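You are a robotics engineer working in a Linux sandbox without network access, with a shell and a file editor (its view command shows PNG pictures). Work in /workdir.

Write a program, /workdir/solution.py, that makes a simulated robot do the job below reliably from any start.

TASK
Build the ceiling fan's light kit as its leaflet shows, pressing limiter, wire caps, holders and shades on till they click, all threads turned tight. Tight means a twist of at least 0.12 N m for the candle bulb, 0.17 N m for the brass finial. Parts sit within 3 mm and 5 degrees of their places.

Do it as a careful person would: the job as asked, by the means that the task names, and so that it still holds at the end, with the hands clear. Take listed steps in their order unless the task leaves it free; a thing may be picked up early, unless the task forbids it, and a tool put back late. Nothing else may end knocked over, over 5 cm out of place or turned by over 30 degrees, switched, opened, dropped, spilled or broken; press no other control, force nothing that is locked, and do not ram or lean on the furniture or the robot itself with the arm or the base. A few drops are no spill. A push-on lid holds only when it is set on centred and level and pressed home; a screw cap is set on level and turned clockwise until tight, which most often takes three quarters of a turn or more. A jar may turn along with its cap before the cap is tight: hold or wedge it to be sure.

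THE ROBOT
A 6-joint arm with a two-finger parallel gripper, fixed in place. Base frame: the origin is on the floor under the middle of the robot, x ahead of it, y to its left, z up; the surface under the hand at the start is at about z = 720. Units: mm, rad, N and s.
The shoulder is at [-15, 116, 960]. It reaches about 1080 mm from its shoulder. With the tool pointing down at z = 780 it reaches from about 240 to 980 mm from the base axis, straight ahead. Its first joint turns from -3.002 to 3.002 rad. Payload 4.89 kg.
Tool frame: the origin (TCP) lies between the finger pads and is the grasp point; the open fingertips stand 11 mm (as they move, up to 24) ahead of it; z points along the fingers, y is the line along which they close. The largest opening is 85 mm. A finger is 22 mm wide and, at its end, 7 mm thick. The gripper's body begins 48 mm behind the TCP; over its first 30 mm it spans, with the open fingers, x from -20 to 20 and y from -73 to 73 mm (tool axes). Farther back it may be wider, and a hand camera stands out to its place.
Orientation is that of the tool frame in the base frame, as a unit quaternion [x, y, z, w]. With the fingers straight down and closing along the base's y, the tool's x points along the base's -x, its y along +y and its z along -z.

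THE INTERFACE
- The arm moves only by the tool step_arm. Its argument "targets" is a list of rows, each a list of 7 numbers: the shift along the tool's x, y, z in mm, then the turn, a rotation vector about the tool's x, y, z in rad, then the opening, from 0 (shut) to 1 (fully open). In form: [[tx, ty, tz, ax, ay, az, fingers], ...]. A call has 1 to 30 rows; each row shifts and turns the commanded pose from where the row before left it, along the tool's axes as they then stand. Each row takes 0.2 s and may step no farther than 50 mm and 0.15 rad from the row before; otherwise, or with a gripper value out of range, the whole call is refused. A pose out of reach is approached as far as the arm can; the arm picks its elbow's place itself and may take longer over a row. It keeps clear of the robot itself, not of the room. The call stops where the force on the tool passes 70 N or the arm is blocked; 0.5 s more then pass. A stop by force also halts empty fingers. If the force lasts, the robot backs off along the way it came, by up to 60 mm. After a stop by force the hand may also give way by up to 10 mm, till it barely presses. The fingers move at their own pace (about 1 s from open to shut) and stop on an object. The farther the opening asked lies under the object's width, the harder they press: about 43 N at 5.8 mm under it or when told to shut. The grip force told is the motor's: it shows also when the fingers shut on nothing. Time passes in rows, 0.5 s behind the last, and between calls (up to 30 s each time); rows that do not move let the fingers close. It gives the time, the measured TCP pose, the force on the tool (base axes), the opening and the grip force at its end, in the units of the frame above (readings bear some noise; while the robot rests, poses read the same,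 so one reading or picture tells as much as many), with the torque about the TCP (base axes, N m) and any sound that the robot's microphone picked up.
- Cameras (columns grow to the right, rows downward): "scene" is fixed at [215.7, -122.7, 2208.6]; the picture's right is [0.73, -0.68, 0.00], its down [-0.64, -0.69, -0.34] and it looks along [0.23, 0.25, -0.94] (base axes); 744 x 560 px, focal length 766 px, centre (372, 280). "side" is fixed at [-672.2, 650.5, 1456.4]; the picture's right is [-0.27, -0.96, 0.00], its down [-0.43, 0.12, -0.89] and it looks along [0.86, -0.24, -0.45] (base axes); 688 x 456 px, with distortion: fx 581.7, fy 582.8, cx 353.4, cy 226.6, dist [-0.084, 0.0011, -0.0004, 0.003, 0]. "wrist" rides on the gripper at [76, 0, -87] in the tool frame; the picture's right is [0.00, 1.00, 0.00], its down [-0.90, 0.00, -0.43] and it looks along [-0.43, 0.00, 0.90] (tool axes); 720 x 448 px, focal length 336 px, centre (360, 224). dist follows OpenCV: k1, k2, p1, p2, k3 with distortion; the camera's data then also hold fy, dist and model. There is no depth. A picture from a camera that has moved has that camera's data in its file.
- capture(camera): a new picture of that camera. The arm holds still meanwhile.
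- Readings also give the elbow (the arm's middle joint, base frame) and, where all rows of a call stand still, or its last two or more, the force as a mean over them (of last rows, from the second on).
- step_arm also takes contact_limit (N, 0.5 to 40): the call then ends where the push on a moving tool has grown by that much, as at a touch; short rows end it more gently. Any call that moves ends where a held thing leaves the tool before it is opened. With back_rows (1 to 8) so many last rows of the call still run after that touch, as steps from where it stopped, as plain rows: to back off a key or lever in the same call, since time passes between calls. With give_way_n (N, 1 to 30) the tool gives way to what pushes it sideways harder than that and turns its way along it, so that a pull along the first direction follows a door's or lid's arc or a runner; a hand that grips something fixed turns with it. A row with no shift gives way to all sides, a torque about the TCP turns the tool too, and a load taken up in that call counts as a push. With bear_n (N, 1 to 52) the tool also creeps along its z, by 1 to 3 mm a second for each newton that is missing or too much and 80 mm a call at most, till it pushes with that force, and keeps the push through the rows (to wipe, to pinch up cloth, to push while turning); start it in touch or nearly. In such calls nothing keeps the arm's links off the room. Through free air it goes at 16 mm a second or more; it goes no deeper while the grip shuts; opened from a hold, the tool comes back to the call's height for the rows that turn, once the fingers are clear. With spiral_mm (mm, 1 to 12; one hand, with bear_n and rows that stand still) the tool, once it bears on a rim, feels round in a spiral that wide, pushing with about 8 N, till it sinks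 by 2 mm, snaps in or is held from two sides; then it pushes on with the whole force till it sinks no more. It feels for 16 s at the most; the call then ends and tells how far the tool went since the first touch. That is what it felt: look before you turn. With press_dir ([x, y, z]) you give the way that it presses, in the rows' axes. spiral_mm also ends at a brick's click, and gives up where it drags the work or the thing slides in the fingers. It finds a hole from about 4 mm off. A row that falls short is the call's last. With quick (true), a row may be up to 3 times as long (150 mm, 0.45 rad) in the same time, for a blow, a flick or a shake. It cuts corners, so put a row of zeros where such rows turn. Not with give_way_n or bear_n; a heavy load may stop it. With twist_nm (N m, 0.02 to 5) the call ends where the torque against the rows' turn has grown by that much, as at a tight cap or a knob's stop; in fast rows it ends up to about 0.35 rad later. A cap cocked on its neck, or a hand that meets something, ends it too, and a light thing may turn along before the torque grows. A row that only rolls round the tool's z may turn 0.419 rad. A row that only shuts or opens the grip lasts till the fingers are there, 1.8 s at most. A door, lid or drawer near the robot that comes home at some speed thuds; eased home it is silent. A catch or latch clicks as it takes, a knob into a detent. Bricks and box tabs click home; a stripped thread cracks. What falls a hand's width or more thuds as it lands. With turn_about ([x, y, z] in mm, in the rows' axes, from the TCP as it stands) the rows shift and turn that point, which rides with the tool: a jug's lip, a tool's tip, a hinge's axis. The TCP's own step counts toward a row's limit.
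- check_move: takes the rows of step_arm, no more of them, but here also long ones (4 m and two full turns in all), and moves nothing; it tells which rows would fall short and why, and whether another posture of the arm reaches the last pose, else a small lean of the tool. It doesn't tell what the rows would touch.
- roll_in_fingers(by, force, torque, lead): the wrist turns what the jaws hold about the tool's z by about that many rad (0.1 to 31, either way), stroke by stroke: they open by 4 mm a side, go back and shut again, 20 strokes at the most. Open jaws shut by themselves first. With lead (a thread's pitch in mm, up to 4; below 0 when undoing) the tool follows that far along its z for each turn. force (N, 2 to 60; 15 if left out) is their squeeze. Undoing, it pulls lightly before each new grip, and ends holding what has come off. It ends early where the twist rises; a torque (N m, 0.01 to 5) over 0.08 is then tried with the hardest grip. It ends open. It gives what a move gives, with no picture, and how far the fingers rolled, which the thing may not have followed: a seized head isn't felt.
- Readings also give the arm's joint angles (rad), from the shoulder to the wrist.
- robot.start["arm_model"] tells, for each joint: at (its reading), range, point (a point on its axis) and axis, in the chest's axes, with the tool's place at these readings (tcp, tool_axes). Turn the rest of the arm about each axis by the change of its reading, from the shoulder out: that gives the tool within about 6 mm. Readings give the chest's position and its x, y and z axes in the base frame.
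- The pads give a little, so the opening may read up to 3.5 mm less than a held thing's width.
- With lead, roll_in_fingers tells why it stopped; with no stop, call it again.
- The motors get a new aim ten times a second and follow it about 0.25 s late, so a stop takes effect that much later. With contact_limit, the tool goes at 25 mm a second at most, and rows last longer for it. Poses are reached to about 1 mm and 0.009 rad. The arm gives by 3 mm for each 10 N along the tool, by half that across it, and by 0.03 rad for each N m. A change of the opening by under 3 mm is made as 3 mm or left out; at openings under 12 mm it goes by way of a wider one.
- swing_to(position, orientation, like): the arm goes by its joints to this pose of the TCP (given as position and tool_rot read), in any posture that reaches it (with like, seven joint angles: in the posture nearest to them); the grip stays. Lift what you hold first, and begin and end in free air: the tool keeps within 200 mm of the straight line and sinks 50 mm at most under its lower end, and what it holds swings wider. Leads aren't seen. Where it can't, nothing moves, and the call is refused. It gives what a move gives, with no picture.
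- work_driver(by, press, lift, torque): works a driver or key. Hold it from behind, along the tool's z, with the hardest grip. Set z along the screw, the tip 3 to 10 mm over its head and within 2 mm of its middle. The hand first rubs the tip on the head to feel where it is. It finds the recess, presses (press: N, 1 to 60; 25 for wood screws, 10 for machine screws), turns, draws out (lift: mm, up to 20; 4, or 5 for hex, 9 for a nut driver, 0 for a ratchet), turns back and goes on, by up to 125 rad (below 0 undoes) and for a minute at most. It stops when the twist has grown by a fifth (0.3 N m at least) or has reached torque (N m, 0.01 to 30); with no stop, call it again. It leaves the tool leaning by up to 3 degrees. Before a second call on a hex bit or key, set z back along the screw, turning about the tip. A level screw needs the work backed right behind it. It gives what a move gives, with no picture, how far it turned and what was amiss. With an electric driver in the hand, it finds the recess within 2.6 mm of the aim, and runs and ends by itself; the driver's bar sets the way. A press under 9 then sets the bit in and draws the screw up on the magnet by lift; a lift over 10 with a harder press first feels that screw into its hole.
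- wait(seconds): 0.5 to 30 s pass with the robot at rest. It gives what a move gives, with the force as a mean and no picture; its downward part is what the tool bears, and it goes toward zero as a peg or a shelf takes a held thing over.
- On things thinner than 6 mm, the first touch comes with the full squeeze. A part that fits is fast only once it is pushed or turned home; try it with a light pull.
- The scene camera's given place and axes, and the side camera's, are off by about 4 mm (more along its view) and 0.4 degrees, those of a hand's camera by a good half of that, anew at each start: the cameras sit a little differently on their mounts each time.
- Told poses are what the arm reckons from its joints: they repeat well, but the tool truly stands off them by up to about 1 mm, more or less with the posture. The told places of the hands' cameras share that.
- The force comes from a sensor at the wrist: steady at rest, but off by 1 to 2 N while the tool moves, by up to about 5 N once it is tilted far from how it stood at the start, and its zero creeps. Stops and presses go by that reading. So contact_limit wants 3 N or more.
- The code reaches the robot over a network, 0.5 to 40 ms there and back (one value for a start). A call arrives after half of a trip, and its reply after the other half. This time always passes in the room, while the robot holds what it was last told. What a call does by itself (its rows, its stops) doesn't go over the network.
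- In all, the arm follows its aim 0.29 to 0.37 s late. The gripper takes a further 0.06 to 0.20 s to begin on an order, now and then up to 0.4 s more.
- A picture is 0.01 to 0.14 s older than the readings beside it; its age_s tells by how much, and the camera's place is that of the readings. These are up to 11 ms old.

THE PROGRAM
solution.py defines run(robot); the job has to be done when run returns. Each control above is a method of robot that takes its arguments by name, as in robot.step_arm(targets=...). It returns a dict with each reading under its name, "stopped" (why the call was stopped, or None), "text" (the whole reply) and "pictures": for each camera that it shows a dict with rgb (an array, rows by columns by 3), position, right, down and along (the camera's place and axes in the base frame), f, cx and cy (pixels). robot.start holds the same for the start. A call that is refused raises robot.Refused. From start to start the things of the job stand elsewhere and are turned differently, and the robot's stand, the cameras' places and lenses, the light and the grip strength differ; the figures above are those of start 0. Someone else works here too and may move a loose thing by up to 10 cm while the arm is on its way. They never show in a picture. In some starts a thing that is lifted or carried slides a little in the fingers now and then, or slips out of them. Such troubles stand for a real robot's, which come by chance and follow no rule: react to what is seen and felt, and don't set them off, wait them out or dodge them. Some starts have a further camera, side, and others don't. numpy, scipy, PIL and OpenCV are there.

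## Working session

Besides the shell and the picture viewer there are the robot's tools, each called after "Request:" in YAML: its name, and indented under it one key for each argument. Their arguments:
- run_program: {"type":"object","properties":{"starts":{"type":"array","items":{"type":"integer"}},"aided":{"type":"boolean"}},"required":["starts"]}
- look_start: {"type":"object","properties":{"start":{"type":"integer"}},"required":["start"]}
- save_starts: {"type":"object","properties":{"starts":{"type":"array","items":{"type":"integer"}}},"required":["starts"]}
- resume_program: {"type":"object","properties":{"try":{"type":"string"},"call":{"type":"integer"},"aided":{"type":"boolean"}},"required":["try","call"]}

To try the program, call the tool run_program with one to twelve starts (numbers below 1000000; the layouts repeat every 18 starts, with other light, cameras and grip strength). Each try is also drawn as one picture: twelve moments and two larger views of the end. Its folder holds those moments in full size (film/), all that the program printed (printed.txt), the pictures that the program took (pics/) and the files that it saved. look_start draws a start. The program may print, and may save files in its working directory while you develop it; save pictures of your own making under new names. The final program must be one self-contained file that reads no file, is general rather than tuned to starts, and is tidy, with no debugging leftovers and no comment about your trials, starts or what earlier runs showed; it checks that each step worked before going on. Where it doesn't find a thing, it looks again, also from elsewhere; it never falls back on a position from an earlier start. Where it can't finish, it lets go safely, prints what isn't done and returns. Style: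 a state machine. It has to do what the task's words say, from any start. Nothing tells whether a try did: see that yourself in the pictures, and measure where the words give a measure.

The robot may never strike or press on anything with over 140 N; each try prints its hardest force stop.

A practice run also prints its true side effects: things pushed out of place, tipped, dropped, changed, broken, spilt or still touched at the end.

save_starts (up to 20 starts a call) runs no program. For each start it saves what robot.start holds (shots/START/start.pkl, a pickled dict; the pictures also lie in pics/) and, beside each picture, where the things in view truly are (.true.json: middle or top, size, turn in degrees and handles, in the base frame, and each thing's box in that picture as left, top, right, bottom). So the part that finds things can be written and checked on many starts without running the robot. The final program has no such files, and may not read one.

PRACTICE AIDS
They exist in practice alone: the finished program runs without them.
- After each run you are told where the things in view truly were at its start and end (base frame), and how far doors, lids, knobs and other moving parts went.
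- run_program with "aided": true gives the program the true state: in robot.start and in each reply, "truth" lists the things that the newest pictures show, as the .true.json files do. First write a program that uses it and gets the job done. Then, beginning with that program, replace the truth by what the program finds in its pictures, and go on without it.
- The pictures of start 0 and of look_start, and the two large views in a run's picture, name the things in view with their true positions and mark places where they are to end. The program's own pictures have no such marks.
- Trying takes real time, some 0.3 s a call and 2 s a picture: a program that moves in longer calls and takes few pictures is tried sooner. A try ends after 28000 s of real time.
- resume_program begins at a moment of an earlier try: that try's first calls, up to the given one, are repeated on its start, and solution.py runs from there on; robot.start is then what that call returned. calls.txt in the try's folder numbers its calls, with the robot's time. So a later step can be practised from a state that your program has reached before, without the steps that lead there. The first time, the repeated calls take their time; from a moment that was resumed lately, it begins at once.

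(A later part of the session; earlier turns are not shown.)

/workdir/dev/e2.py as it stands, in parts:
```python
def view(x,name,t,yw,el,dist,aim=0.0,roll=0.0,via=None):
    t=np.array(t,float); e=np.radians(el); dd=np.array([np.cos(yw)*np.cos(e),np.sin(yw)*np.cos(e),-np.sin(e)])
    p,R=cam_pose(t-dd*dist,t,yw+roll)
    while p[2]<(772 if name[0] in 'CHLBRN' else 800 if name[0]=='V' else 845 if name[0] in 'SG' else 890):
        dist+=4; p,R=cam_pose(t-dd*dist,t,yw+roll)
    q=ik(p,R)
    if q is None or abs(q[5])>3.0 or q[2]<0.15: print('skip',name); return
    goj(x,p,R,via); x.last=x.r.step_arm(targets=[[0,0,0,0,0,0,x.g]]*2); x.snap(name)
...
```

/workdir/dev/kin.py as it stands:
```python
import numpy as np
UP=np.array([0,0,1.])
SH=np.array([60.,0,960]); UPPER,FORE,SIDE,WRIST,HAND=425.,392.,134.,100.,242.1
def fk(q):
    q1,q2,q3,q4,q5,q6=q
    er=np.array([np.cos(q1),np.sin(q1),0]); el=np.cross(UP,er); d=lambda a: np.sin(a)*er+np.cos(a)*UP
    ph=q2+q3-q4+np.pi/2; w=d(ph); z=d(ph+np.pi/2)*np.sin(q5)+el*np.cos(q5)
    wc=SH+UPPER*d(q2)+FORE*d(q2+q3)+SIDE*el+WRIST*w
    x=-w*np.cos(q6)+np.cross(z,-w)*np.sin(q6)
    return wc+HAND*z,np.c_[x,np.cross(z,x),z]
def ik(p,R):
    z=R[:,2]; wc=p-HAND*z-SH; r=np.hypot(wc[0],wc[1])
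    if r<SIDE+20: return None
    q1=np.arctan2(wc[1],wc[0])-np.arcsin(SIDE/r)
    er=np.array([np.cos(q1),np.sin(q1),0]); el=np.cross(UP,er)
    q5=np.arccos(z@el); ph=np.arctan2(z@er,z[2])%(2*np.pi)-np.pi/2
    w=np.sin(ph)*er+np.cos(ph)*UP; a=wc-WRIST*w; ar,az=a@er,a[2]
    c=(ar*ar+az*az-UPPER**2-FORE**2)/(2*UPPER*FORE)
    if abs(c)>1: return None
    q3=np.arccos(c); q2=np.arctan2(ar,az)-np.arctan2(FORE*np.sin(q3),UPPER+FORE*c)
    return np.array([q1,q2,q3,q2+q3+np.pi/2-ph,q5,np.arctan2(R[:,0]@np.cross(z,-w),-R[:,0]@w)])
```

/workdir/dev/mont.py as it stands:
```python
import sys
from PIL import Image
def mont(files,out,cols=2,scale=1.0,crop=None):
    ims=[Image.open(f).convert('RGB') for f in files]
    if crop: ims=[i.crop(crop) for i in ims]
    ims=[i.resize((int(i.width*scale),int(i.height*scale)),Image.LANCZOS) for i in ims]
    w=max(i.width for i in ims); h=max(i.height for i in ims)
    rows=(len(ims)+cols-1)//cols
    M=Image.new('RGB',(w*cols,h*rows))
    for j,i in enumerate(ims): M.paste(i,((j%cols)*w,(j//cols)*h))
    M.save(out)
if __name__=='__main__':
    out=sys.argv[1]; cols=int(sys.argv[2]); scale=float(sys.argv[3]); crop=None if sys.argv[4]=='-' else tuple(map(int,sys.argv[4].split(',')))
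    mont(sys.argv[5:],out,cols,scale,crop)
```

View /workdir/v/a.png

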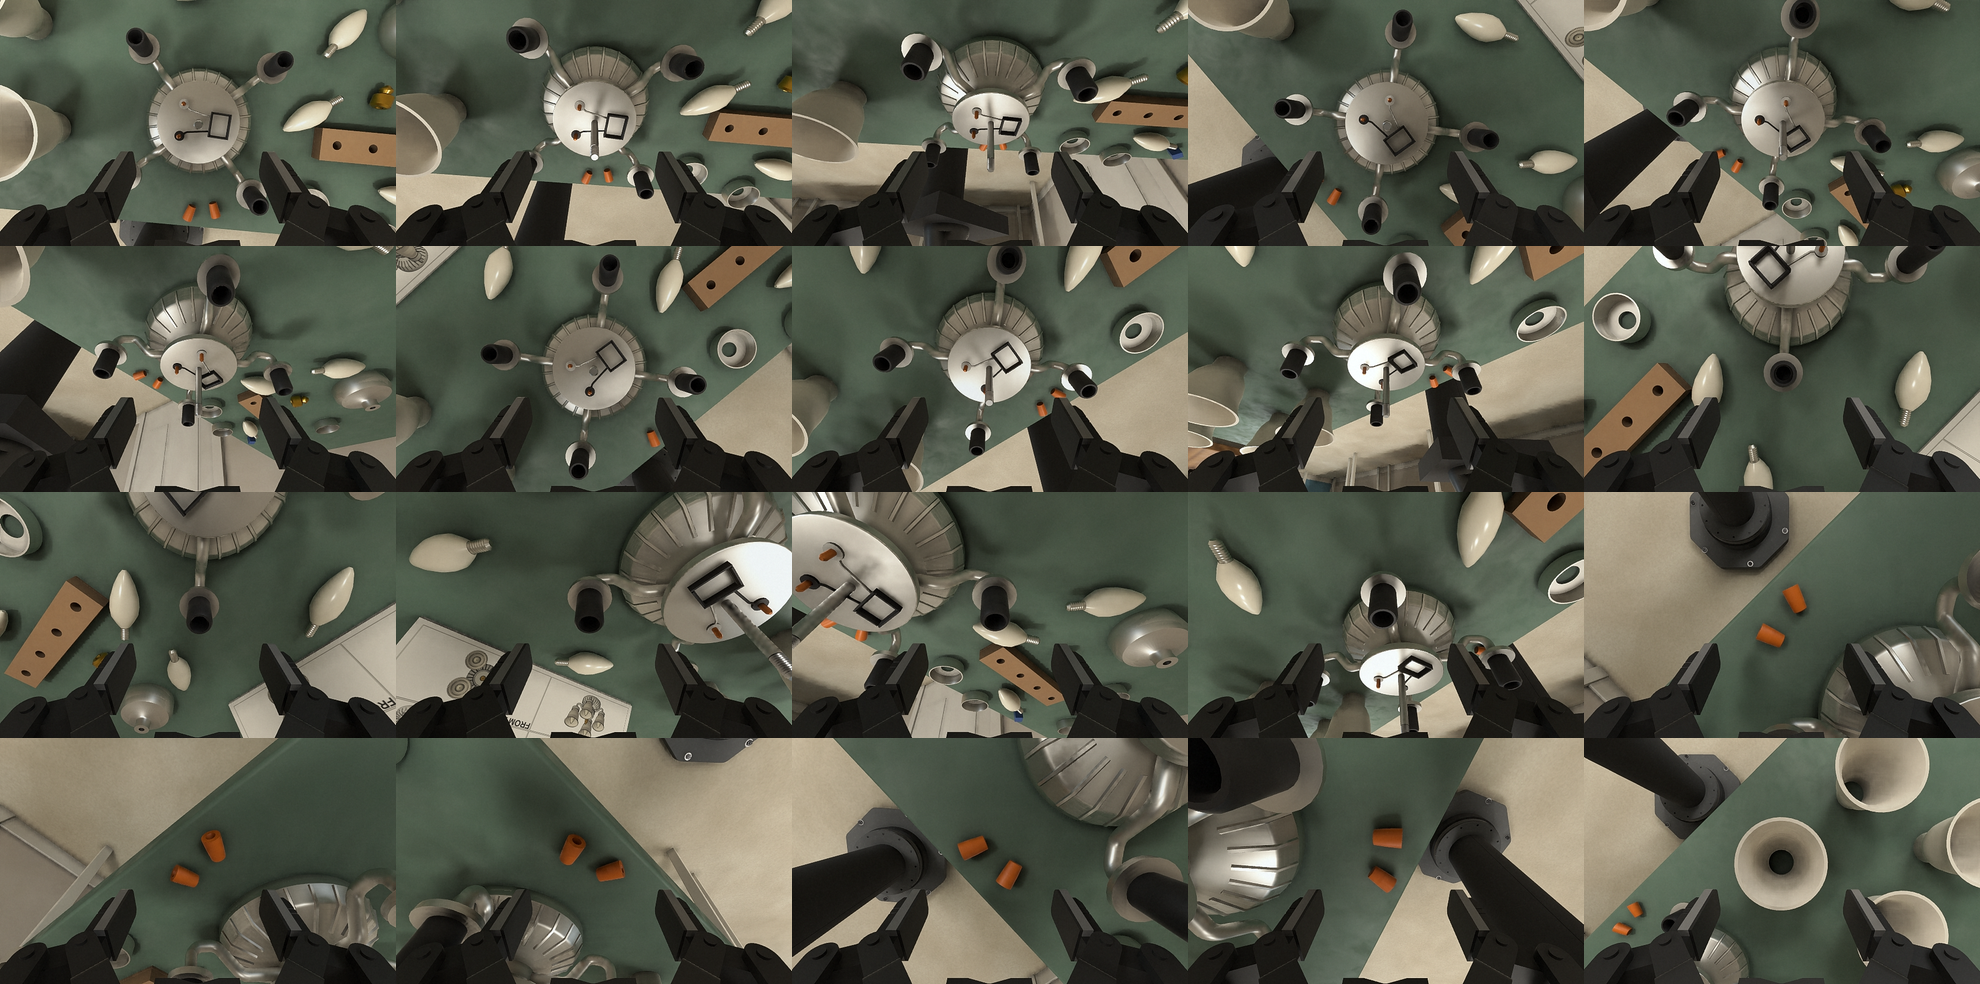

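View /workdir/runs/004_start0/film.png

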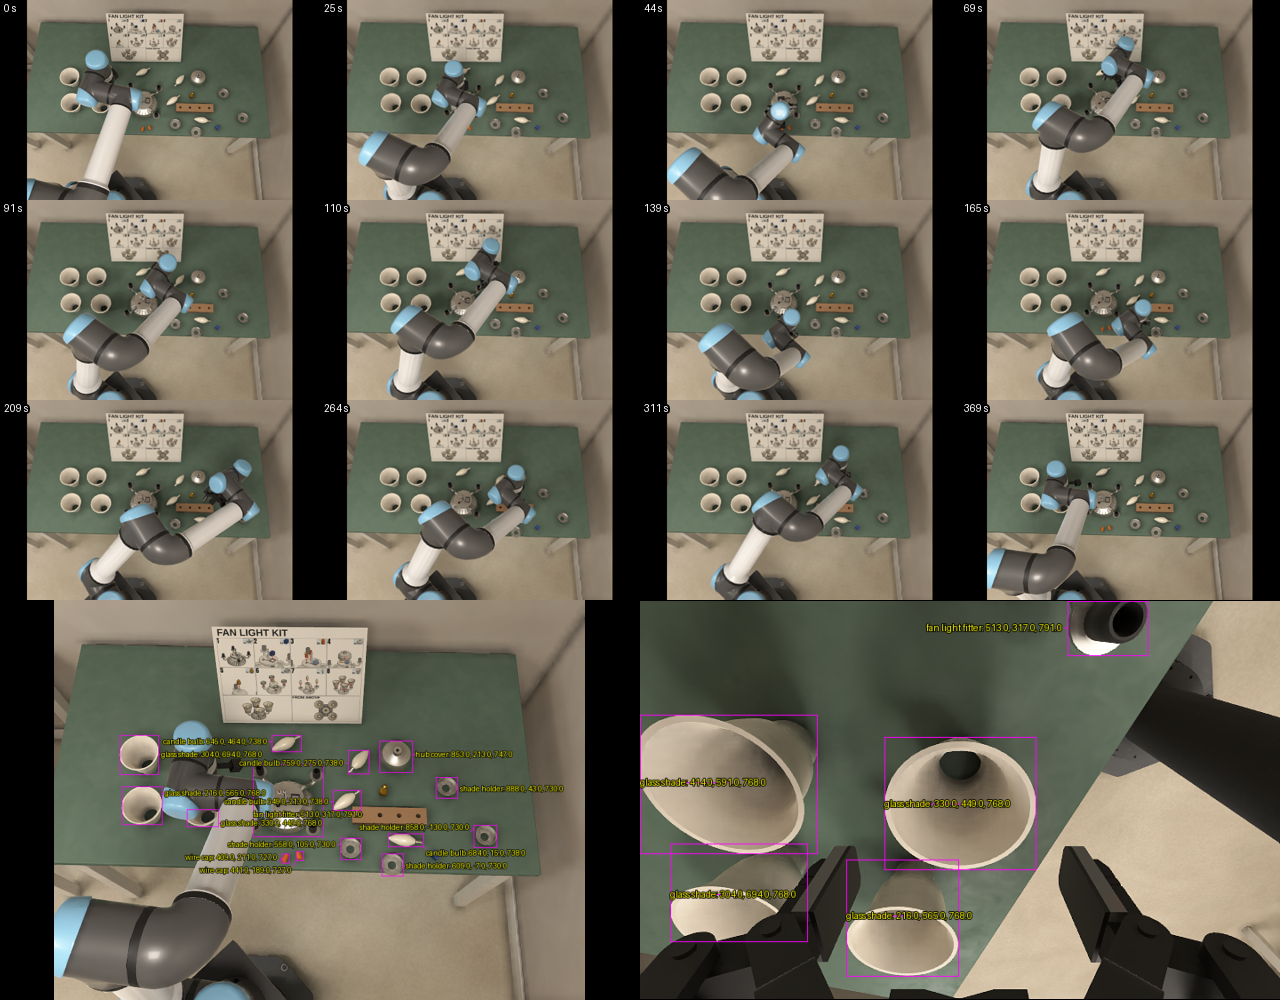

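```bash
cd /workdir; cat > dev/vis.py <<'EOF'
import numpy as np, cv2, pickle
from scipy.spatial.transform import Rotation as Rot
from scipy.optimize import least_squares
def rot(v): return cv2.Rodrigues(np.asarray(v,float))[0]
class View:
    def __init__(s,p):
        if isinstance(p,str): p=pickle.load(open(p,'rb'))
        s.p=p; s.rgb=p['rgb']; s.f=p['f']; s.c0=np.array(p['position'],float)
        u,_,vt=np.linalg.svd(np.c_[p['right'],p['down'],p['along']]); s.R0=u@vt
        s.mid=np.array([p['cx'],p['cy']])-0.5
        s.img=cv2.GaussianBlur(s.rgb.astype(np.float32),(0,0),0.6)
        s.set(np.zeros(6))
    def set(s,m,d=None):
        s.c=s.c0+s.R0@m[:3]; s.R=s.R0@rot(m[3:6])
        if d is not None: s.c=s.c+d[:3]; s.R=rot(d[3:6])@s.R
    def proj(s,P):
        q=(P-s.c)@s.R; return s.mid+s.f*q[...,:2]/q[...,2:]
    def ray(s,uv):
        uv=np.asarray(uv,float); d=np.concatenate([(uv-s.mid)/s.f,np.ones(uv.shape[:-1]+(1,))],-1)@s.R.T; return d/np.linalg.norm(d,axis=-1,keepdims=True)
def ring(c,r,n=48):
    a=np.arange(n)*2*np.pi/n; o=np.c_[np.cos(a),np.sin(a),0*a]; return np.asarray(c)+r*o,o
def sample(img,uv):
    return cv2.remap(img,uv[...,0].astype(np.float32),uv[...,1].astype(np.float32),cv2.INTER_CUBIC,borderMode=cv2.BORDER_REPLICATE)
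def find(view,uv,n,reach,pol,chan=None):
    s=np.arange(-reach-1,reach+1.01,0.25)
    prof=sample(view.img,uv[:,None]+s[None,:,None]*n[:,None])
    if chan is not None: prof=chan(prof)[...,None]
    g=prof[:,4:]-prof[:,:-4]; s=s[2:-2]
    mag=np.linalg.norm(g,axis=2); sg=g.sum(2)
    sc=np.where(pol[:,None]*sg<0,0,mag)
    pk=np.zeros_like(sc); pk[:,1:-1]=np.where((sc[:,1:-1]>=sc[:,:-2])&(sc[:,1:-1]>sc[:,2:]),sc[:,1:-1],0)
    i=np.argmax(pk*np.exp(-0.5*(s/(0.8*reach))**2),1); k=np.arange(len(i)); i=np.clip(i,1,len(s)-2)
    a,b,c=sc[k,i-1],sc[k,i],sc[k,i+1]
    off=s[i]+0.25*np.clip(0.5*(a-c)/np.minimum(a-2*b+c,-1e-6),-1,1)
    return off,pk[k,i]
FING=np.zeros((448,720),np.uint8)
cv2.fillPoly(FING,[np.array([(0,392),(50,368),(130,352),(180,305),(190,284),(214,268),(250,268),(256,320),(232,370),(210,410),(225,447),(0,447)]),np.array([(720-a,b) for a,b in [(0,392),(50,368),(130,352),(180,305),(190,284),(214,268),(250,268),(256,320),(232,370),(210,410),(225,447),(0,447)]])],1); FING[428:]=1
def hull(mask,uv,val=1,grow=0):
    h=cv2.convexHull((uv*16).astype(np.int32)); cv2.fillConvexPoly(mask,h,val,shift=4)
    if grow: cv2.polylines(mask,[h],True,val,grow,shift=4)
def free(mask,uv):
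    i=np.round(uv).astype(int); ok=(i[:,0]>3)&(i[:,0]<716)&(i[:,1]>3)&(i[:,1]<444)
    ok[ok]=mask[i[ok,1],i[ok,0]]==0; return ok
def normals(view,P,T,O):
    uv=view.proj(P); t=view.proj(P+0.01*T)-uv; n=np.c_[t[:,1],-t[:,0]]; n/=np.linalg.norm(n,axis=1,keepdims=True)+1e-12
    return uv,n*np.sign(((view.proj(P+0.01*O)-uv)*n).sum(1))[:,None]
def draw(view,items,out,s=3,box=None):
    im=cv2.resize((255*(view.rgb[...,::-1]/255.)**0.7).astype(np.uint8),None,fx=s,fy=s,interpolation=cv2.INTER_CUBIC)
    for uv,col in items:
        for u,v in uv: cv2.circle(im,(int(((u+.5)*s-.5)*16),int(((v+.5)*s-.5)*16)),16,col,-1,cv2.LINE_AA,4)
    if box is None:
        a=np.concatenate([i[0] for i in items]); box=[*np.maximum(a.min(0)-12,0),*(a.max(0)+12)]
    b=[int(x*s) for x in box]; cv2.imwrite(out,im[b[1]:b[3],b[0]:b[2]])
EOF
cat > dev/geo_fit.py <<'EOF'
import sys; sys.path.insert(0,'dev')
from vis import *
np.set_printoptions(precision=2,suppress=True,linewidth=160)
G=dict(arm=77.8,sr=9.8,sz=97.,hr=7.,cr=17.5,cz=63.,pr=47.,pz=74.,px=-19.5,py=19.,padr=5.5,padz=75.,f0=13.,f1=36.,fy=14.5,fz=80.,fw=2.,rr=4.,postr=2.)
Z=np.array([0,0,1.])
def cyl_sides(c,r,z0,z1,eye,n):
    d=eye[:2]-c[:2]; D=np.linalg.norm(d); a=np.arctan2(d[1],d[0]); b=np.arccos(min(r/D,1)); P=[];O=[]
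    for s in (-1,1):
        o=np.array([np.cos(a+s*b),np.sin(a+s*b),0]); P.append(np.r_[c[:2],0]+r*o+np.linspace(z0,z1,n)[:,None]*Z); O.append(np.tile(o,(n,1)))
    return np.concatenate(P),np.concatenate(O),D>r*1.3
def model(g,eye):
    out=[] # P,T,O,pol,vis,layer
    def addring(c,r,pol,layer,n,vis=None):
        P,O=ring(c,r,n); out.append((P,np.cross(Z,O),O,pol,np.ones(n,bool) if vis is None else vis(P,O),layer))
    back=lambda P,O: ((eye-P)*O).sum(1)<-3
    front=lambda P,O: ((eye-P)*O).sum(1)>3
    for sx in (-1,1):
        for sy in (-1,1):
            c=np.array([sx*g['arm'],sy*g['arm'],0])
            addring(c+Z*g['sz'],g['sr'],1,0,32,back); addring(c+Z*g['sz'],g['hr'],1,0,24)
            addring(c+Z*g['cz'],g['sr'],1,0,32,front)
            P,O,ok=cyl_sides(c,g['sr'],g['cz']+3,g['sz']-3,eye,10); out.append((P,np.tile(Z,(20,1)),O,1,np.full(20,ok),0))
            addring(c+Z*g['cz'],g['cr'],0,2,48,back)
    addring(Z*g['pz'],g['pr'],0,2,120,back)
    addring([g['px'],-g['py'],g['padz']],g['padr'],1,3,24,back)
    for inner in (0,1):
        w=g['fw']*inner; x0,x1,y=g['f0']+w,g['f1']-w,g['fy']-w
        cs=np.array([[x0,-y,0],[x1,-y,0],[x1,y,0],[x0,y,0]])
        for i in range(4):
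            t=cs[(i+1)%4]-cs[i]; P=cs[i]+np.linspace(.2,.8,10)[:,None]*t; t=t/np.linalg.norm(t); o=np.cross(t,Z)*(1-2*inner); O=np.tile(o,(10,1))
            out.append((P+Z*g['fz'],np.tile(t,(10,1)),O,1,back(P+Z*g['fz'],O),1))
            if not inner: out.append((P+Z*g['pz'],np.tile(t,(10,1)),O,1,front(P+Z*g['pz'],O),1))
    return [np.concatenate([np.broadcast_to(o[k],(len(o[0]),)+np.shape(o[k])[1:]) for o in out]) for k in range(6)]
def place(x): return rot([0,0,x[3]]),np.array(x[:3])
def edges(v,g,x,reach):
    R,t=place(x); eye=R.T@(v.c-t); P,T,O,pol,vis,layer=model(g,eye)
    uv,n=normals(v,P@R.T+t,T@R.T,O@R.T)
    cy=lambda c,r,z0,z1: v.proj(np.r_[ring([*c,z0],r,16)[0],ring([*c,z1],r,16)[0]]@R.T+t)
    m=FING.copy(); ok=vis&free(m,uv); hull(m,cy((0,0),4,74,142),1,5); ok&=(layer<1)|free(m,uv)
    for sx in (-1,1):
        for sy in (-1,1): hull(m,cy((sx*77.8,sy*77.8),10,63,97),1,5)
    hull(m,cy((-19.5,-19),2,75,86),1,3)
    ok&=(layer<1)|free(m,uv)
    idx=np.nonzero(ok)[0]; off,st=find(v,uv[idx],n[idx],reach,pol[idx]); k=st>8; idx=idx[k]
    return dict(idx=idx,e=uv[idx]+off[k,None]*n[idx],n=n[idx],eye=eye,w=np.minimum(st[k]/30,1))
def res(v,g,x,E):
    R,t=place(x); P=model(g,E['eye'])[0][E['idx']]
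    return ((v.proj(P@R.T+t)-E['e'])*E['n']).sum(1)*E['w']
def gn(fun,x,steps,scale,it=3):
    for _ in range(it):
        r=fun(x); J=np.stack([(fun(x+np.eye(len(x))[i]*steps[i])-r)/steps[i] for i in range(len(x))],1)
        w=1/(1+(r/scale)**2); x=x-np.linalg.solve(J.T@(J*w[:,None])+1e-9*np.eye(len(x)),J.T@(w*r))
    return x,r
if __name__=='__main__':
    V=[View(f'runs/004_start0/F{k:02d}.pkl') for k in range(24)]
    x=np.array([511,313,720,np.radians(-49)]); m=np.zeros(6); keys=list(G); g=dict(G)
    for reach in (8,6,4,3):
        for v in V: v.set(m)
        E=[edges(v,g,x,reach) for v in V]; Ps=[model(g,e['eye'])[0][e['idx']] for e in E]
        def fun(p):
            R,t=place(p[:4]); o=[]
            for v,e,P in zip(V,E,Ps): v.set(p[4:]); o.append(((v.proj(P@R.T+t)-e['e'])*e['n']).sum(1)*e['w'])
            return np.concatenate(o)
        p,r=gn(fun,np.r_[x,m],[.01]*3+[1e-4]+[.01]*3+[1e-4]*3,reach/4); x,m=p[:4],p[4:]
        print(reach,x[:3],np.degrees(x[3]),m[:3],np.degrees(m[3:]),np.median(abs(r)),len(r))
    D=[np.zeros(6) for v in V]
    for reach in (3,2,2,1.5,1.5):
        for i,v in enumerate(V):
            v.set(m,D[i]); e=E[i]=edges(v,g,x,reach); R,t=place(x); P=model(g,e['eye'])[0][e['idx']]@R.T+t
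            def fun(d): v.set(m,d); return np.r_[((v.proj(P)-e['e'])*e['n']).sum(1)*e['w'],d[:3]*0.3,d[3:]*300]
            D[i],r=gn(fun,D[i],[.01]*3+[1e-4]*3,.4); v.set(m,D[i])
        ks=[k for k in keys if k not in('rr','postr')]
        def fun(p):
            gg={**g,**dict(zip(ks,p))}; return np.concatenate([res(v,gg,x,e) for v,e in zip(V,E)])
        p,r=gn(fun,np.array([g[k] for k in ks]),[.01]*len(ks),.4,2); g.update(zip(ks,p))
        print(np.median(abs(r)),{k:round(float(a),2) for k,a in g.items()})
    for d in D: print(d[:3],np.degrees(d[3:]))
    pickle.dump((x,m,D,g),open('dev/cal0.pkl','wb'))
    for j,i in enumerate((9,11)):
        R,t=place(x); draw(V[i],[(V[i].proj(model(g,E[i]['eye'])[0][E[i]['idx']]@R.T+t),(0,0,255))],f'v/{"ab"[j]}.png',2.6)
EOF
time python3 dev/geo_fit.py; python3 dev/mont.py v/c.png 2 1 - v/a.png v/b.png
```

```text
8 [512.09 312.94 720.99] -48.74633720744167 [ 0.83  0.   -0.17] [0.25 0.   0.05] 1.2611527756546652 10901
6 [512.2  312.93 720.92] -48.60993899177257 [ 0.83  0.32 -0.14] [ 0.36  0.03 -0.03] 1.2127758942413769 10871
4 [512.21 312.93 720.85] -48.578151721512555 [ 0.72  0.62 -0.14] [ 0.45  0.06 -0.05] 1.1518844260256256 10846
3 [512.21 312.93 720.83] -48.5704017412799 [ 0.63  0.79 -0.16] [ 0.49  0.09 -0.04] 1.0835573033214279 10729
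0.5299776757696737 {'arm': 77.66, 'sr': 10.18, 'sz': 96.71, 'hr': 7.28, 'cr': 18.65, 'cz': 64.33, 'pr': 48.3, 'pz': 73.18, 'px': -19.5, 'py': 18.6, 'padr': 5.76, 'padz': 74.97, 'f0': 12.9, 'f1': 36.21, 'fy': 14.62, 'fz': 79.26, 'fw': 2.11, 'rr': 4.0, 'postr': 2.0}
0.2679716860298155 {'arm': 77.6, 'sr': 10.47, 'sz': 96.7, 'hr': 7.42, 'cr': 18.67, 'cz': 65.02, 'pr': 48.39, 'pz': 73.12, 'px': -19.52, 'py': 18.62, 'padr': 5.77, 'padz': 74.98, 'f0': 12.86, 'f1': 36.25, 'fy': 14.66, 'fz': 78.93, 'fw': 2.11, 'rr': 4.0, 'postr': 2.0}
0.16089814799874216 {'arm': 77.59, 'sr': 10.58, 'sz': 96.73, 'hr': 7.48, 'cr': 18.64, 'cz': 65.22, 'pr': 48.41, 'pz': 73.12, 'px': -19.55, 'py': 18.63, 'padr': 5.76, 'padz': 75.0, 'f0': 12.84, 'f1': 36.28, 'fy': 14.69, 'fz': 78.78, 'fw': 2.1, 'rr': 4.0, 'postr': 2.0}
0.13334039617820023 {'arm': 77.58, 'sr': 10.61, 'sz': 96.76, 'hr': 7.48, 'cr': 18.63, 'cz': 65.27, 'pr': 48.4, 'pz': 73.13, 'px': -19.55, 'py': 18.62, 'padr': 5.76, 'padz': 74.99, 'f0': 12.82, 'f1': 36.28, 'fy': 14.7, 'fz': 78.72, 'fw': 2.1, 'rr': 4.0, 'postr': 2.0}
0.1335326788884079 {'arm': 77.58, 'sr': 10.62, 'sz': 96.77, 'hr': 7.48, 'cr': 18.62, 'cz': 65.27, 'pr': 48.4, 'pz': 73.13, 'px': -19.56, 'py': 18.62, 'padr': 5.75, 'padz': 74.98, 'f0': 12.82, 'f1': 36.28, 'fy': 14.7, 'fz': 78.7, 'fw': 2.1, 'rr': 4.0, 'postr': 2.0}
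[ 1.58  0.89 -0.59] [-0.2   0.45  0.02]
[ 1.77  0.52 -0.75] [-0.17  0.54 -0.04]
[ 1.61  0.22 -1.5 ] [-0.22  0.48 -0.07]
[ 0.87  1.28 -0.2 ] [-0.35  0.24  0.03]
[ 1.08  1.3  -0.74] [-0.34  0.33 -0.05]
[ 1.02  0.97 -1.62] [-0.43  0.23 -0.08]
[-0.14  1.05 -0.01] [-0.3  -0.02  0.02]
[-0.12  1.04 -0.61] [-0.31 -0.05 -0.02]
[ 0.29  0.9  -1.31] [-0.35 -0.03 -0.06]
[-0.55  0.43  0.11] [-0.13 -0.17  0.01]
[-0.64  0.58 -0.57] [-0.13 -0.12 -0.03]
[-0.26  0.63 -1.29] [-0.11 -0.19 -0.06]
[-0.48 -0.5  -0.03] [ 0.13 -0.11  0.  ]
[-0.44 -0.43 -0.53] [ 0.14 -0.08 -0.01]
[-0.43  0.13 -1.16] [ 0.15 -0.09 -0.05]
[ 0.02 -1.08 -0.06] [0.28 0.03 0.03]
[ 0.27 -1.29 -0.79] [ 0.3   0.06 -0.04]
[ 0.1  -0.52 -1.9 ] [ 0.39  0.09 -0.07]
[ 1.1  -0.79 -0.07] [0.22 0.27 0.04]
[ 1.18 -0.91 -0.81] [ 0.27  0.38 -0.02]
[ 0.81 -0.54 -1.51] [ 0.25  0.32 -0.09]
[ 1.71 -0.19 -0.18] [0.02 0.52 0.02]
[ 1.68 -0.39 -0.72] [ 0.09  0.49 -0.03]
[ 1.12 -0.25 -1.62] [ 0.05  0.51 -0.05]
real	0m12.355s
user	0m11.769s
sys	0m0.371s
```

View /workdir/v/c.png

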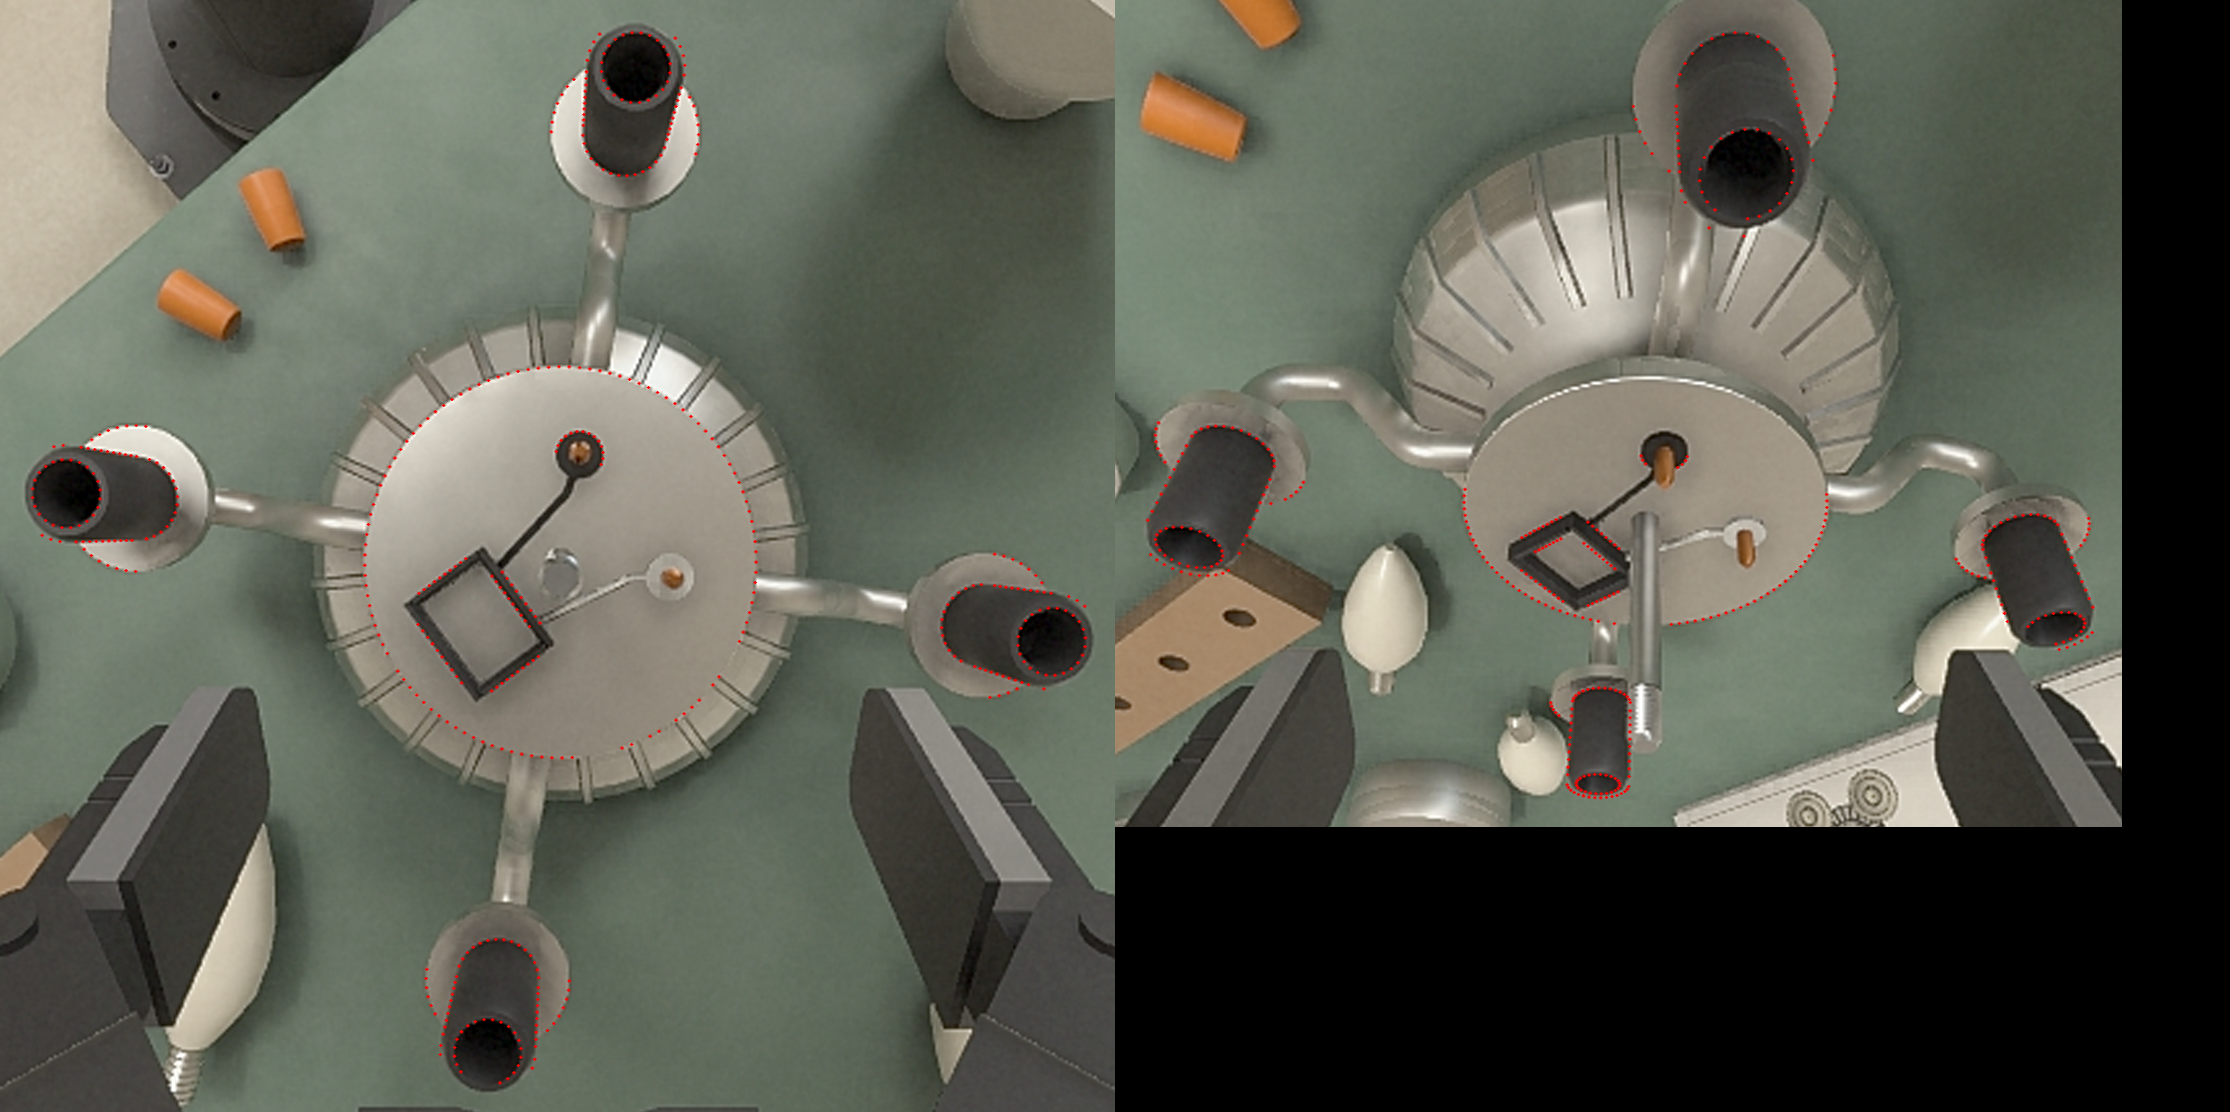

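```bash
cd /workdir; cat > dev/geo_fit2.py <<'EOF'
import sys; sys.path.insert(0,'dev')
import geo_fit; from geo_fit import *
src=open('dev/geo_fit.py').read()
src=src[src.index('def model'):src.index('def place')].replace("addring(c+Z*g['sz'],g['sr'],1,0,32,back)","addring(c+Z*g['sz2'],g['sr2'],1,0,32,back)")
exec(src,geo_fit.__dict__); model=geo_fit.model
x,m,D,g=pickle.load(open('dev/cal0.pkl','rb')); g['sz2']=96.; g['sr2']=10.2
V=[View(f'runs/004_start0/F{k:02d}.pkl') for k in range(24)]+[View(f'runs/004_start0/S{k:02d}.pkl') for k in range(2)]
D=np.array(D+[np.zeros(6)]*2); ks=[k for k in g if k not in('rr','postr','pz')]; g['pz']=73.0
df=0
for reach in (3,2,2,1.5,1.5):
    for v,d in zip(V,D): v.set(m,d)
    E=[edges(v,g,x,reach) for v in V]
    p=np.r_[x,m,df,[g[k] for k in ks]]; st=np.r_[[.01]*3+[1e-4]+[.01]*3+[1e-4]*3,.01,[.01]*len(ks)]
    def one(p,i,d):
        V[i].set(p[4:10],d); V[i].f=336.3+p[10]; return res(V[i],{**g,**dict(zip(ks,p[11:]))},p[:4],E[i])
    for it in range(2):
        n=len(p); N=n+6*len(V); H=np.zeros((N,N)); b=np.zeros(N); rs=[]
        for i in range(len(V)):
            r=one(p,i,D[i]); rs.append(r)
            J=np.stack([(one(p+np.eye(n)[k]*st[k],i,D[i])-r)/st[k] for k in range(n)]+[(one(p,i,D[i]+np.eye(6)[k]*s)-r)/s for k,s in enumerate([.01]*3+[1e-4]*3)],1)
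            w=1/(1+(r/.3)**2)/0.5**2; ix=np.r_[np.arange(n),n+6*i+np.arange(6)]
            H[np.ix_(ix,ix)]+=J.T@(J*w[:,None]); b[ix]+=J.T@(w*r)
            pr=np.r_[[1/.3**2]*3,[1/.0005**2]*3]; H[ix[n:],ix[n:]]+=pr; b[ix[n:]]+=pr*D[i]
        s=np.linalg.solve(H,b); p=p-s[:n]; D=D-s[n:].reshape(-1,6)
    x,m,df=p[:4],p[4:10],p[10]; g.update(zip(ks,p[11:]))
    print(np.median(abs(np.concatenate(rs))),x[:3],np.degrees(x[3]),m[:3],np.degrees(m[3:]),df)
print({k:round(float(a),2) for k,a in g.items()})
for v,d in zip(V,D): print(d[:3],np.degrees(d[3:]))
pickle.dump((x,m,D,g,df),open('dev/cal0b.pkl','wb'))
T=[];W=[]
for v in V:
    R=Rot.from_quat(v.p['rot']).as_matrix(); T.append(R.T@(v.c0-v.p['tcp'])); W.append(R.T@v.R0)
print(np.mean(T,0),np.std(T,0)); np.set_printoptions(precision=4); print(np.mean(W,0))
EOF
time python3 dev/geo_fit2.py
```

```text
0.1567571080902136 [512.11 312.89 721.17] -48.52758460502238 [ 1.02 -0.45 -1.37] [ 0.16 -0.02 -0.11] 0.10024042710963767
0.15089824438972532 [512.12 312.89 721.19] -48.52795036752471 [ 1.03 -0.46 -1.41] [ 0.16 -0.02 -0.11] 0.16135937179525928
0.15060889371252303 [512.12 312.89 721.22] -48.53142144816878 [ 1.04 -0.47 -1.5 ] [ 0.16 -0.02 -0.11] 0.15542491220110094
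0.14674444618296917 [512.13 312.89 721.24] -48.534020375845735 [ 1.05 -0.46 -1.62] [ 0.15 -0.02 -0.11] 0.131169948542067
0.14635607759200697 [512.13 312.89 721.28] -48.53301432197098 [ 1.04 -0.45 -2.03] [ 0.15 -0.02 -0.11] 0.12657858166972685
{'arm': 78.2, 'sr': 10.72, 'sz': 96.87, 'hr': 7.55, 'cr': 18.76, 'cz': 65.1, 'pr': 48.77, 'pz': 73.0, 'px': -19.73, 'py': 18.78, 'padr': 5.8, 'padz': 74.8, 'f0': 12.91, 'f1': 36.53, 'fy': 14.8, 'fz': 78.68, 'fw': 2.12, 'rr': 4.0, 'postr': 2.0, 'sz2': 95.13, 'sr2': 10.31}
[-0.13  0.11 -0.28] [-0.    0.02 -0.  ]
[-0.11 -0.02  0.1 ] [-0.01  0.03 -0.  ]
[ 0.22 -0.1   0.02] [-0.02  0.05  0.02]
[-0.02 -0.04  0.14] [-0.01  0.03  0.01]
[-0.1   0.02  0.  ] [0.   0.05 0.01]
[ 0.15 -0.1  -0.09] [-0.01  0.04  0.  ]
[-0.09 -0.11  0.3 ] [-0.    0.02 -0.01]
[-0.01 -0.15  0.03] [0.01 0.02 0.01]
[ 0.17 -0.19 -0.22] [-0.01  0.05  0.03]
[ 0.04 -0.06  0.41] [-0.01  0.01 -0.01]
[-0.15  0.07 -0.18] [-0.01  0.03  0.01]
[ 0.24  0.16 -0.43] [-0.    0.04 -0.  ]
[-0.1  -0.07  0.32] [-0.    0.02 -0.01]
[-0.14  0.12  0.07] [-0.02  0.03 -0.  ]
[-0.11  0.36 -0.24] [-0.02  0.05  0.  ]
[-0.1  -0.03  0.22] [-0.01  0.02 -0.  ]
[ 0.15 -0.25 -0.11] [-0.01  0.04 -0.01]
[ 0.06  0.36 -0.41] [-0.    0.06 -0.01]
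[0.03 0.02 0.26] [-0.    0.01  0.02]
[-0.09 -0.    0.19] [ 0.01  0.03 -0.  ]
[ 0.17  0.11 -0.07] [-0.    0.04 -0.03]
[-0.21 -0.08  0.18] [-0.01  0.03 -0.  ]
[-0.01 -0.03  0.24] [-0.01  0.03  0.  ]
[-0.09  0.05  0.13] [-0.01  0.04  0.02]
[ 0.9  -0.11  0.02] [-0.   -0.02  0.  ]
[-0.67 -0.03 -0.61] [ 0.    0.02 -0.01]Traceback (most recent call last):
  File "/workdir/dev/geo_fit2.py", line 32, in <module>
    R=Rot.from_quat(v.p['rot']).as_matrix(); T.append(R.T@(v.c0-v.p['tcp'])); W.append(R.T@v.R0)
      ~~~~~~~~~~~~~^^^^^^^^^^^^
  File "scipy/spatial/transform/_rotation.pyx", line 1012, in scipy.spatial.transform._rotation.Rotation.from_quat
  File "scipy/spatial/transform/_rotation.pyx", line 850, in scipy.spatial.transform._rotation.Rotation.__init__
ValueError: Expected `quat` to have shape (4,) or (N, 4), got ().

real	0m20.987s
user	0m20.340s
sys	0m0.114s
```

```bash
cd /workdir; python3 - <<'EOF'
s=open('dev/geo_fit2.py').read()
s=s.replace("x,m,D,g=pickle.load(open('dev/cal0.pkl','rb')); g['sz2']=96.; g['sr2']=10.2","x,m,D,g,df=pickle.load(open('dev/cal0b.pkl','rb')); k=79.196/g['arm']; g={a:(73+(b-73)*k if a in('sz','sz2','cz','pz','padz','fz') else b*k) for a,b in g.items()}; m[2]-=215*(k-1)")
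s=s.replace("D=np.array(D+[np.zeros(6)]*2); ks=[k for k in g if k not in('rr','postr','pz')]","ks=[k for k in g if k not in('rr','postr','pz','arm')]").replace("'dev/cal0b.pkl','wb'","'dev/cal0c.pkl','wb'").replace("(3,2,2,1.5,1.5)","(2,1.5,1.5)")
s=s[:s.index('T=[];W=[]')]+'''
T=[];W=[]
for i in range(18):
    s=pickle.load(open(f'shots/{i}/start.pkl','rb')); v=View(s['pictures']['wrist']); R=Rot.from_quat(s['tool_rot']).as_matrix(); T.append(R.T@(v.c0-s['position'])); W.append(R.T@v.R0)
print(np.mean(T,0),np.std(T,0)); np.set_printoptions(precision=4); print(np.mean(W,0))
'''
open('dev/geo_fit3.py','w').write(s)
EOF
python3 dev/geo_fit3.py
```

```text
0.15304604084800102 [512.16 312.89 721.24] -48.53407780767899 [ 1.05 -0.46 -4.9 ] [ 0.16 -0.02 -0.11] 0.12824755335191496
0.1472224832181032 [512.16 312.89 721.23] -48.53917770758076 [ 1.05 -0.47 -4.9 ] [ 0.16 -0.02 -0.1 ] 0.14425839731479254
0.1460739784511924 [512.16 312.89 721.24] -48.535707983429646 [ 1.04 -0.46 -4.9 ] [ 0.16 -0.02 -0.11] 0.15132810577785302
{'arm': 79.2, 'sr': 10.86, 'sz': 97.18, 'hr': 7.65, 'cr': 19.0, 'cz': 65.0, 'pr': 49.39, 'pz': 73.0, 'px': -19.98, 'py': 19.02, 'padr': 5.88, 'padz': 74.8, 'f0': 13.07, 'f1': 37.0, 'fy': 15.01, 'fz': 78.75, 'fw': 2.14, 'rr': 4.05, 'postr': 2.03, 'sz2': 95.22, 'sr2': 10.55}
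[-0.13  0.09 -0.39] [-0.    0.02 -0.  ]
[-0.13 -0.05  0.01] [-0.02  0.03  0.  ]
[ 0.3  -0.01  0.1 ] [-0.02  0.05  0.02]
[-0.01 -0.06  0.04] [-0.01  0.03  0.01]
[-0.07 -0.03 -0.09] [0.   0.05 0.01]
[0.16 0.02 0.01] [-0.01  0.04  0.  ]
[-0.06 -0.11  0.2 ] [-0.    0.02 -0.01]
[ 0.04 -0.18 -0.05] [0.01 0.02 0.01]
[ 0.11 -0.11 -0.14] [-0.01  0.04  0.02]
[ 0.06 -0.05  0.32] [-0.01  0.01 -0.01]
[-0.09  0.07 -0.28] [-0.01  0.03  0.01]
[ 0.14  0.15 -0.35] [-0.    0.04 -0.  ]
[-0.08 -0.05  0.22] [-0.    0.02 -0.01]
[-0.09  0.17 -0.01] [-0.02  0.03 -0.  ]
[-0.18  0.28 -0.16] [-0.02  0.05  0.  ]
[-0.08 -0.02  0.13] [-0.01  0.02  0.  ]
[ 0.15 -0.2  -0.2 ] [-0.01  0.04 -0.01]
[ 0.07  0.25 -0.33] [-0.    0.06 -0.01]
[0.03 0.03 0.17] [-0.    0.01  0.02]
[-0.11  0.03  0.1 ] [ 0.01  0.03 -0.  ]
[0.26 0.04 0.03] [-0.    0.04 -0.03]
[-0.22 -0.08  0.08] [-0.01  0.03 -0.  ]
[-0.04 -0.03  0.15] [-0.01  0.03  0.  ]
[0.03 0.07 0.22] [-0.01  0.04  0.02]
[ 0.06 -0.    0.27] [-0.    0.01 -0.  ]
[-0.11 -0.22 -0.04] [-0.    0.    0.01]
[ 75.4   -0.81 -86.81] [0.16 0.14 0.16]
[[ 0.0002 -0.9028 -0.43  ]
 [ 1.      0.0004 -0.0003]
 [ 0.0004 -0.43    0.9028]]
```

```bash
cd /workdir
R=runs/004_start0; python3 - <<'EOF'
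import cv2,numpy as np
R='runs/004_start0/'
T=[]
for n,h in [('N00',50),('N01',50),('N02',50),('N03',50),('N04',50),('L02',50),('C01',70),('C03',70),('S01',60),('S02',60),('B00',110),('B03',110)]:
    im=cv2.imread(R+n+'.png')[224-h:224+h,360-h:360+h]; T.append(cv2.resize((255*(im/255.)**0.6).astype(np.uint8),(480,480),interpolation=cv2.INTER_CUBIC))
cv2.imwrite('v/a.png',np.vstack([np.hstack(T[i:i+4]) for i in (0,4,8)]))
EOF
```

```text
(no output)
```

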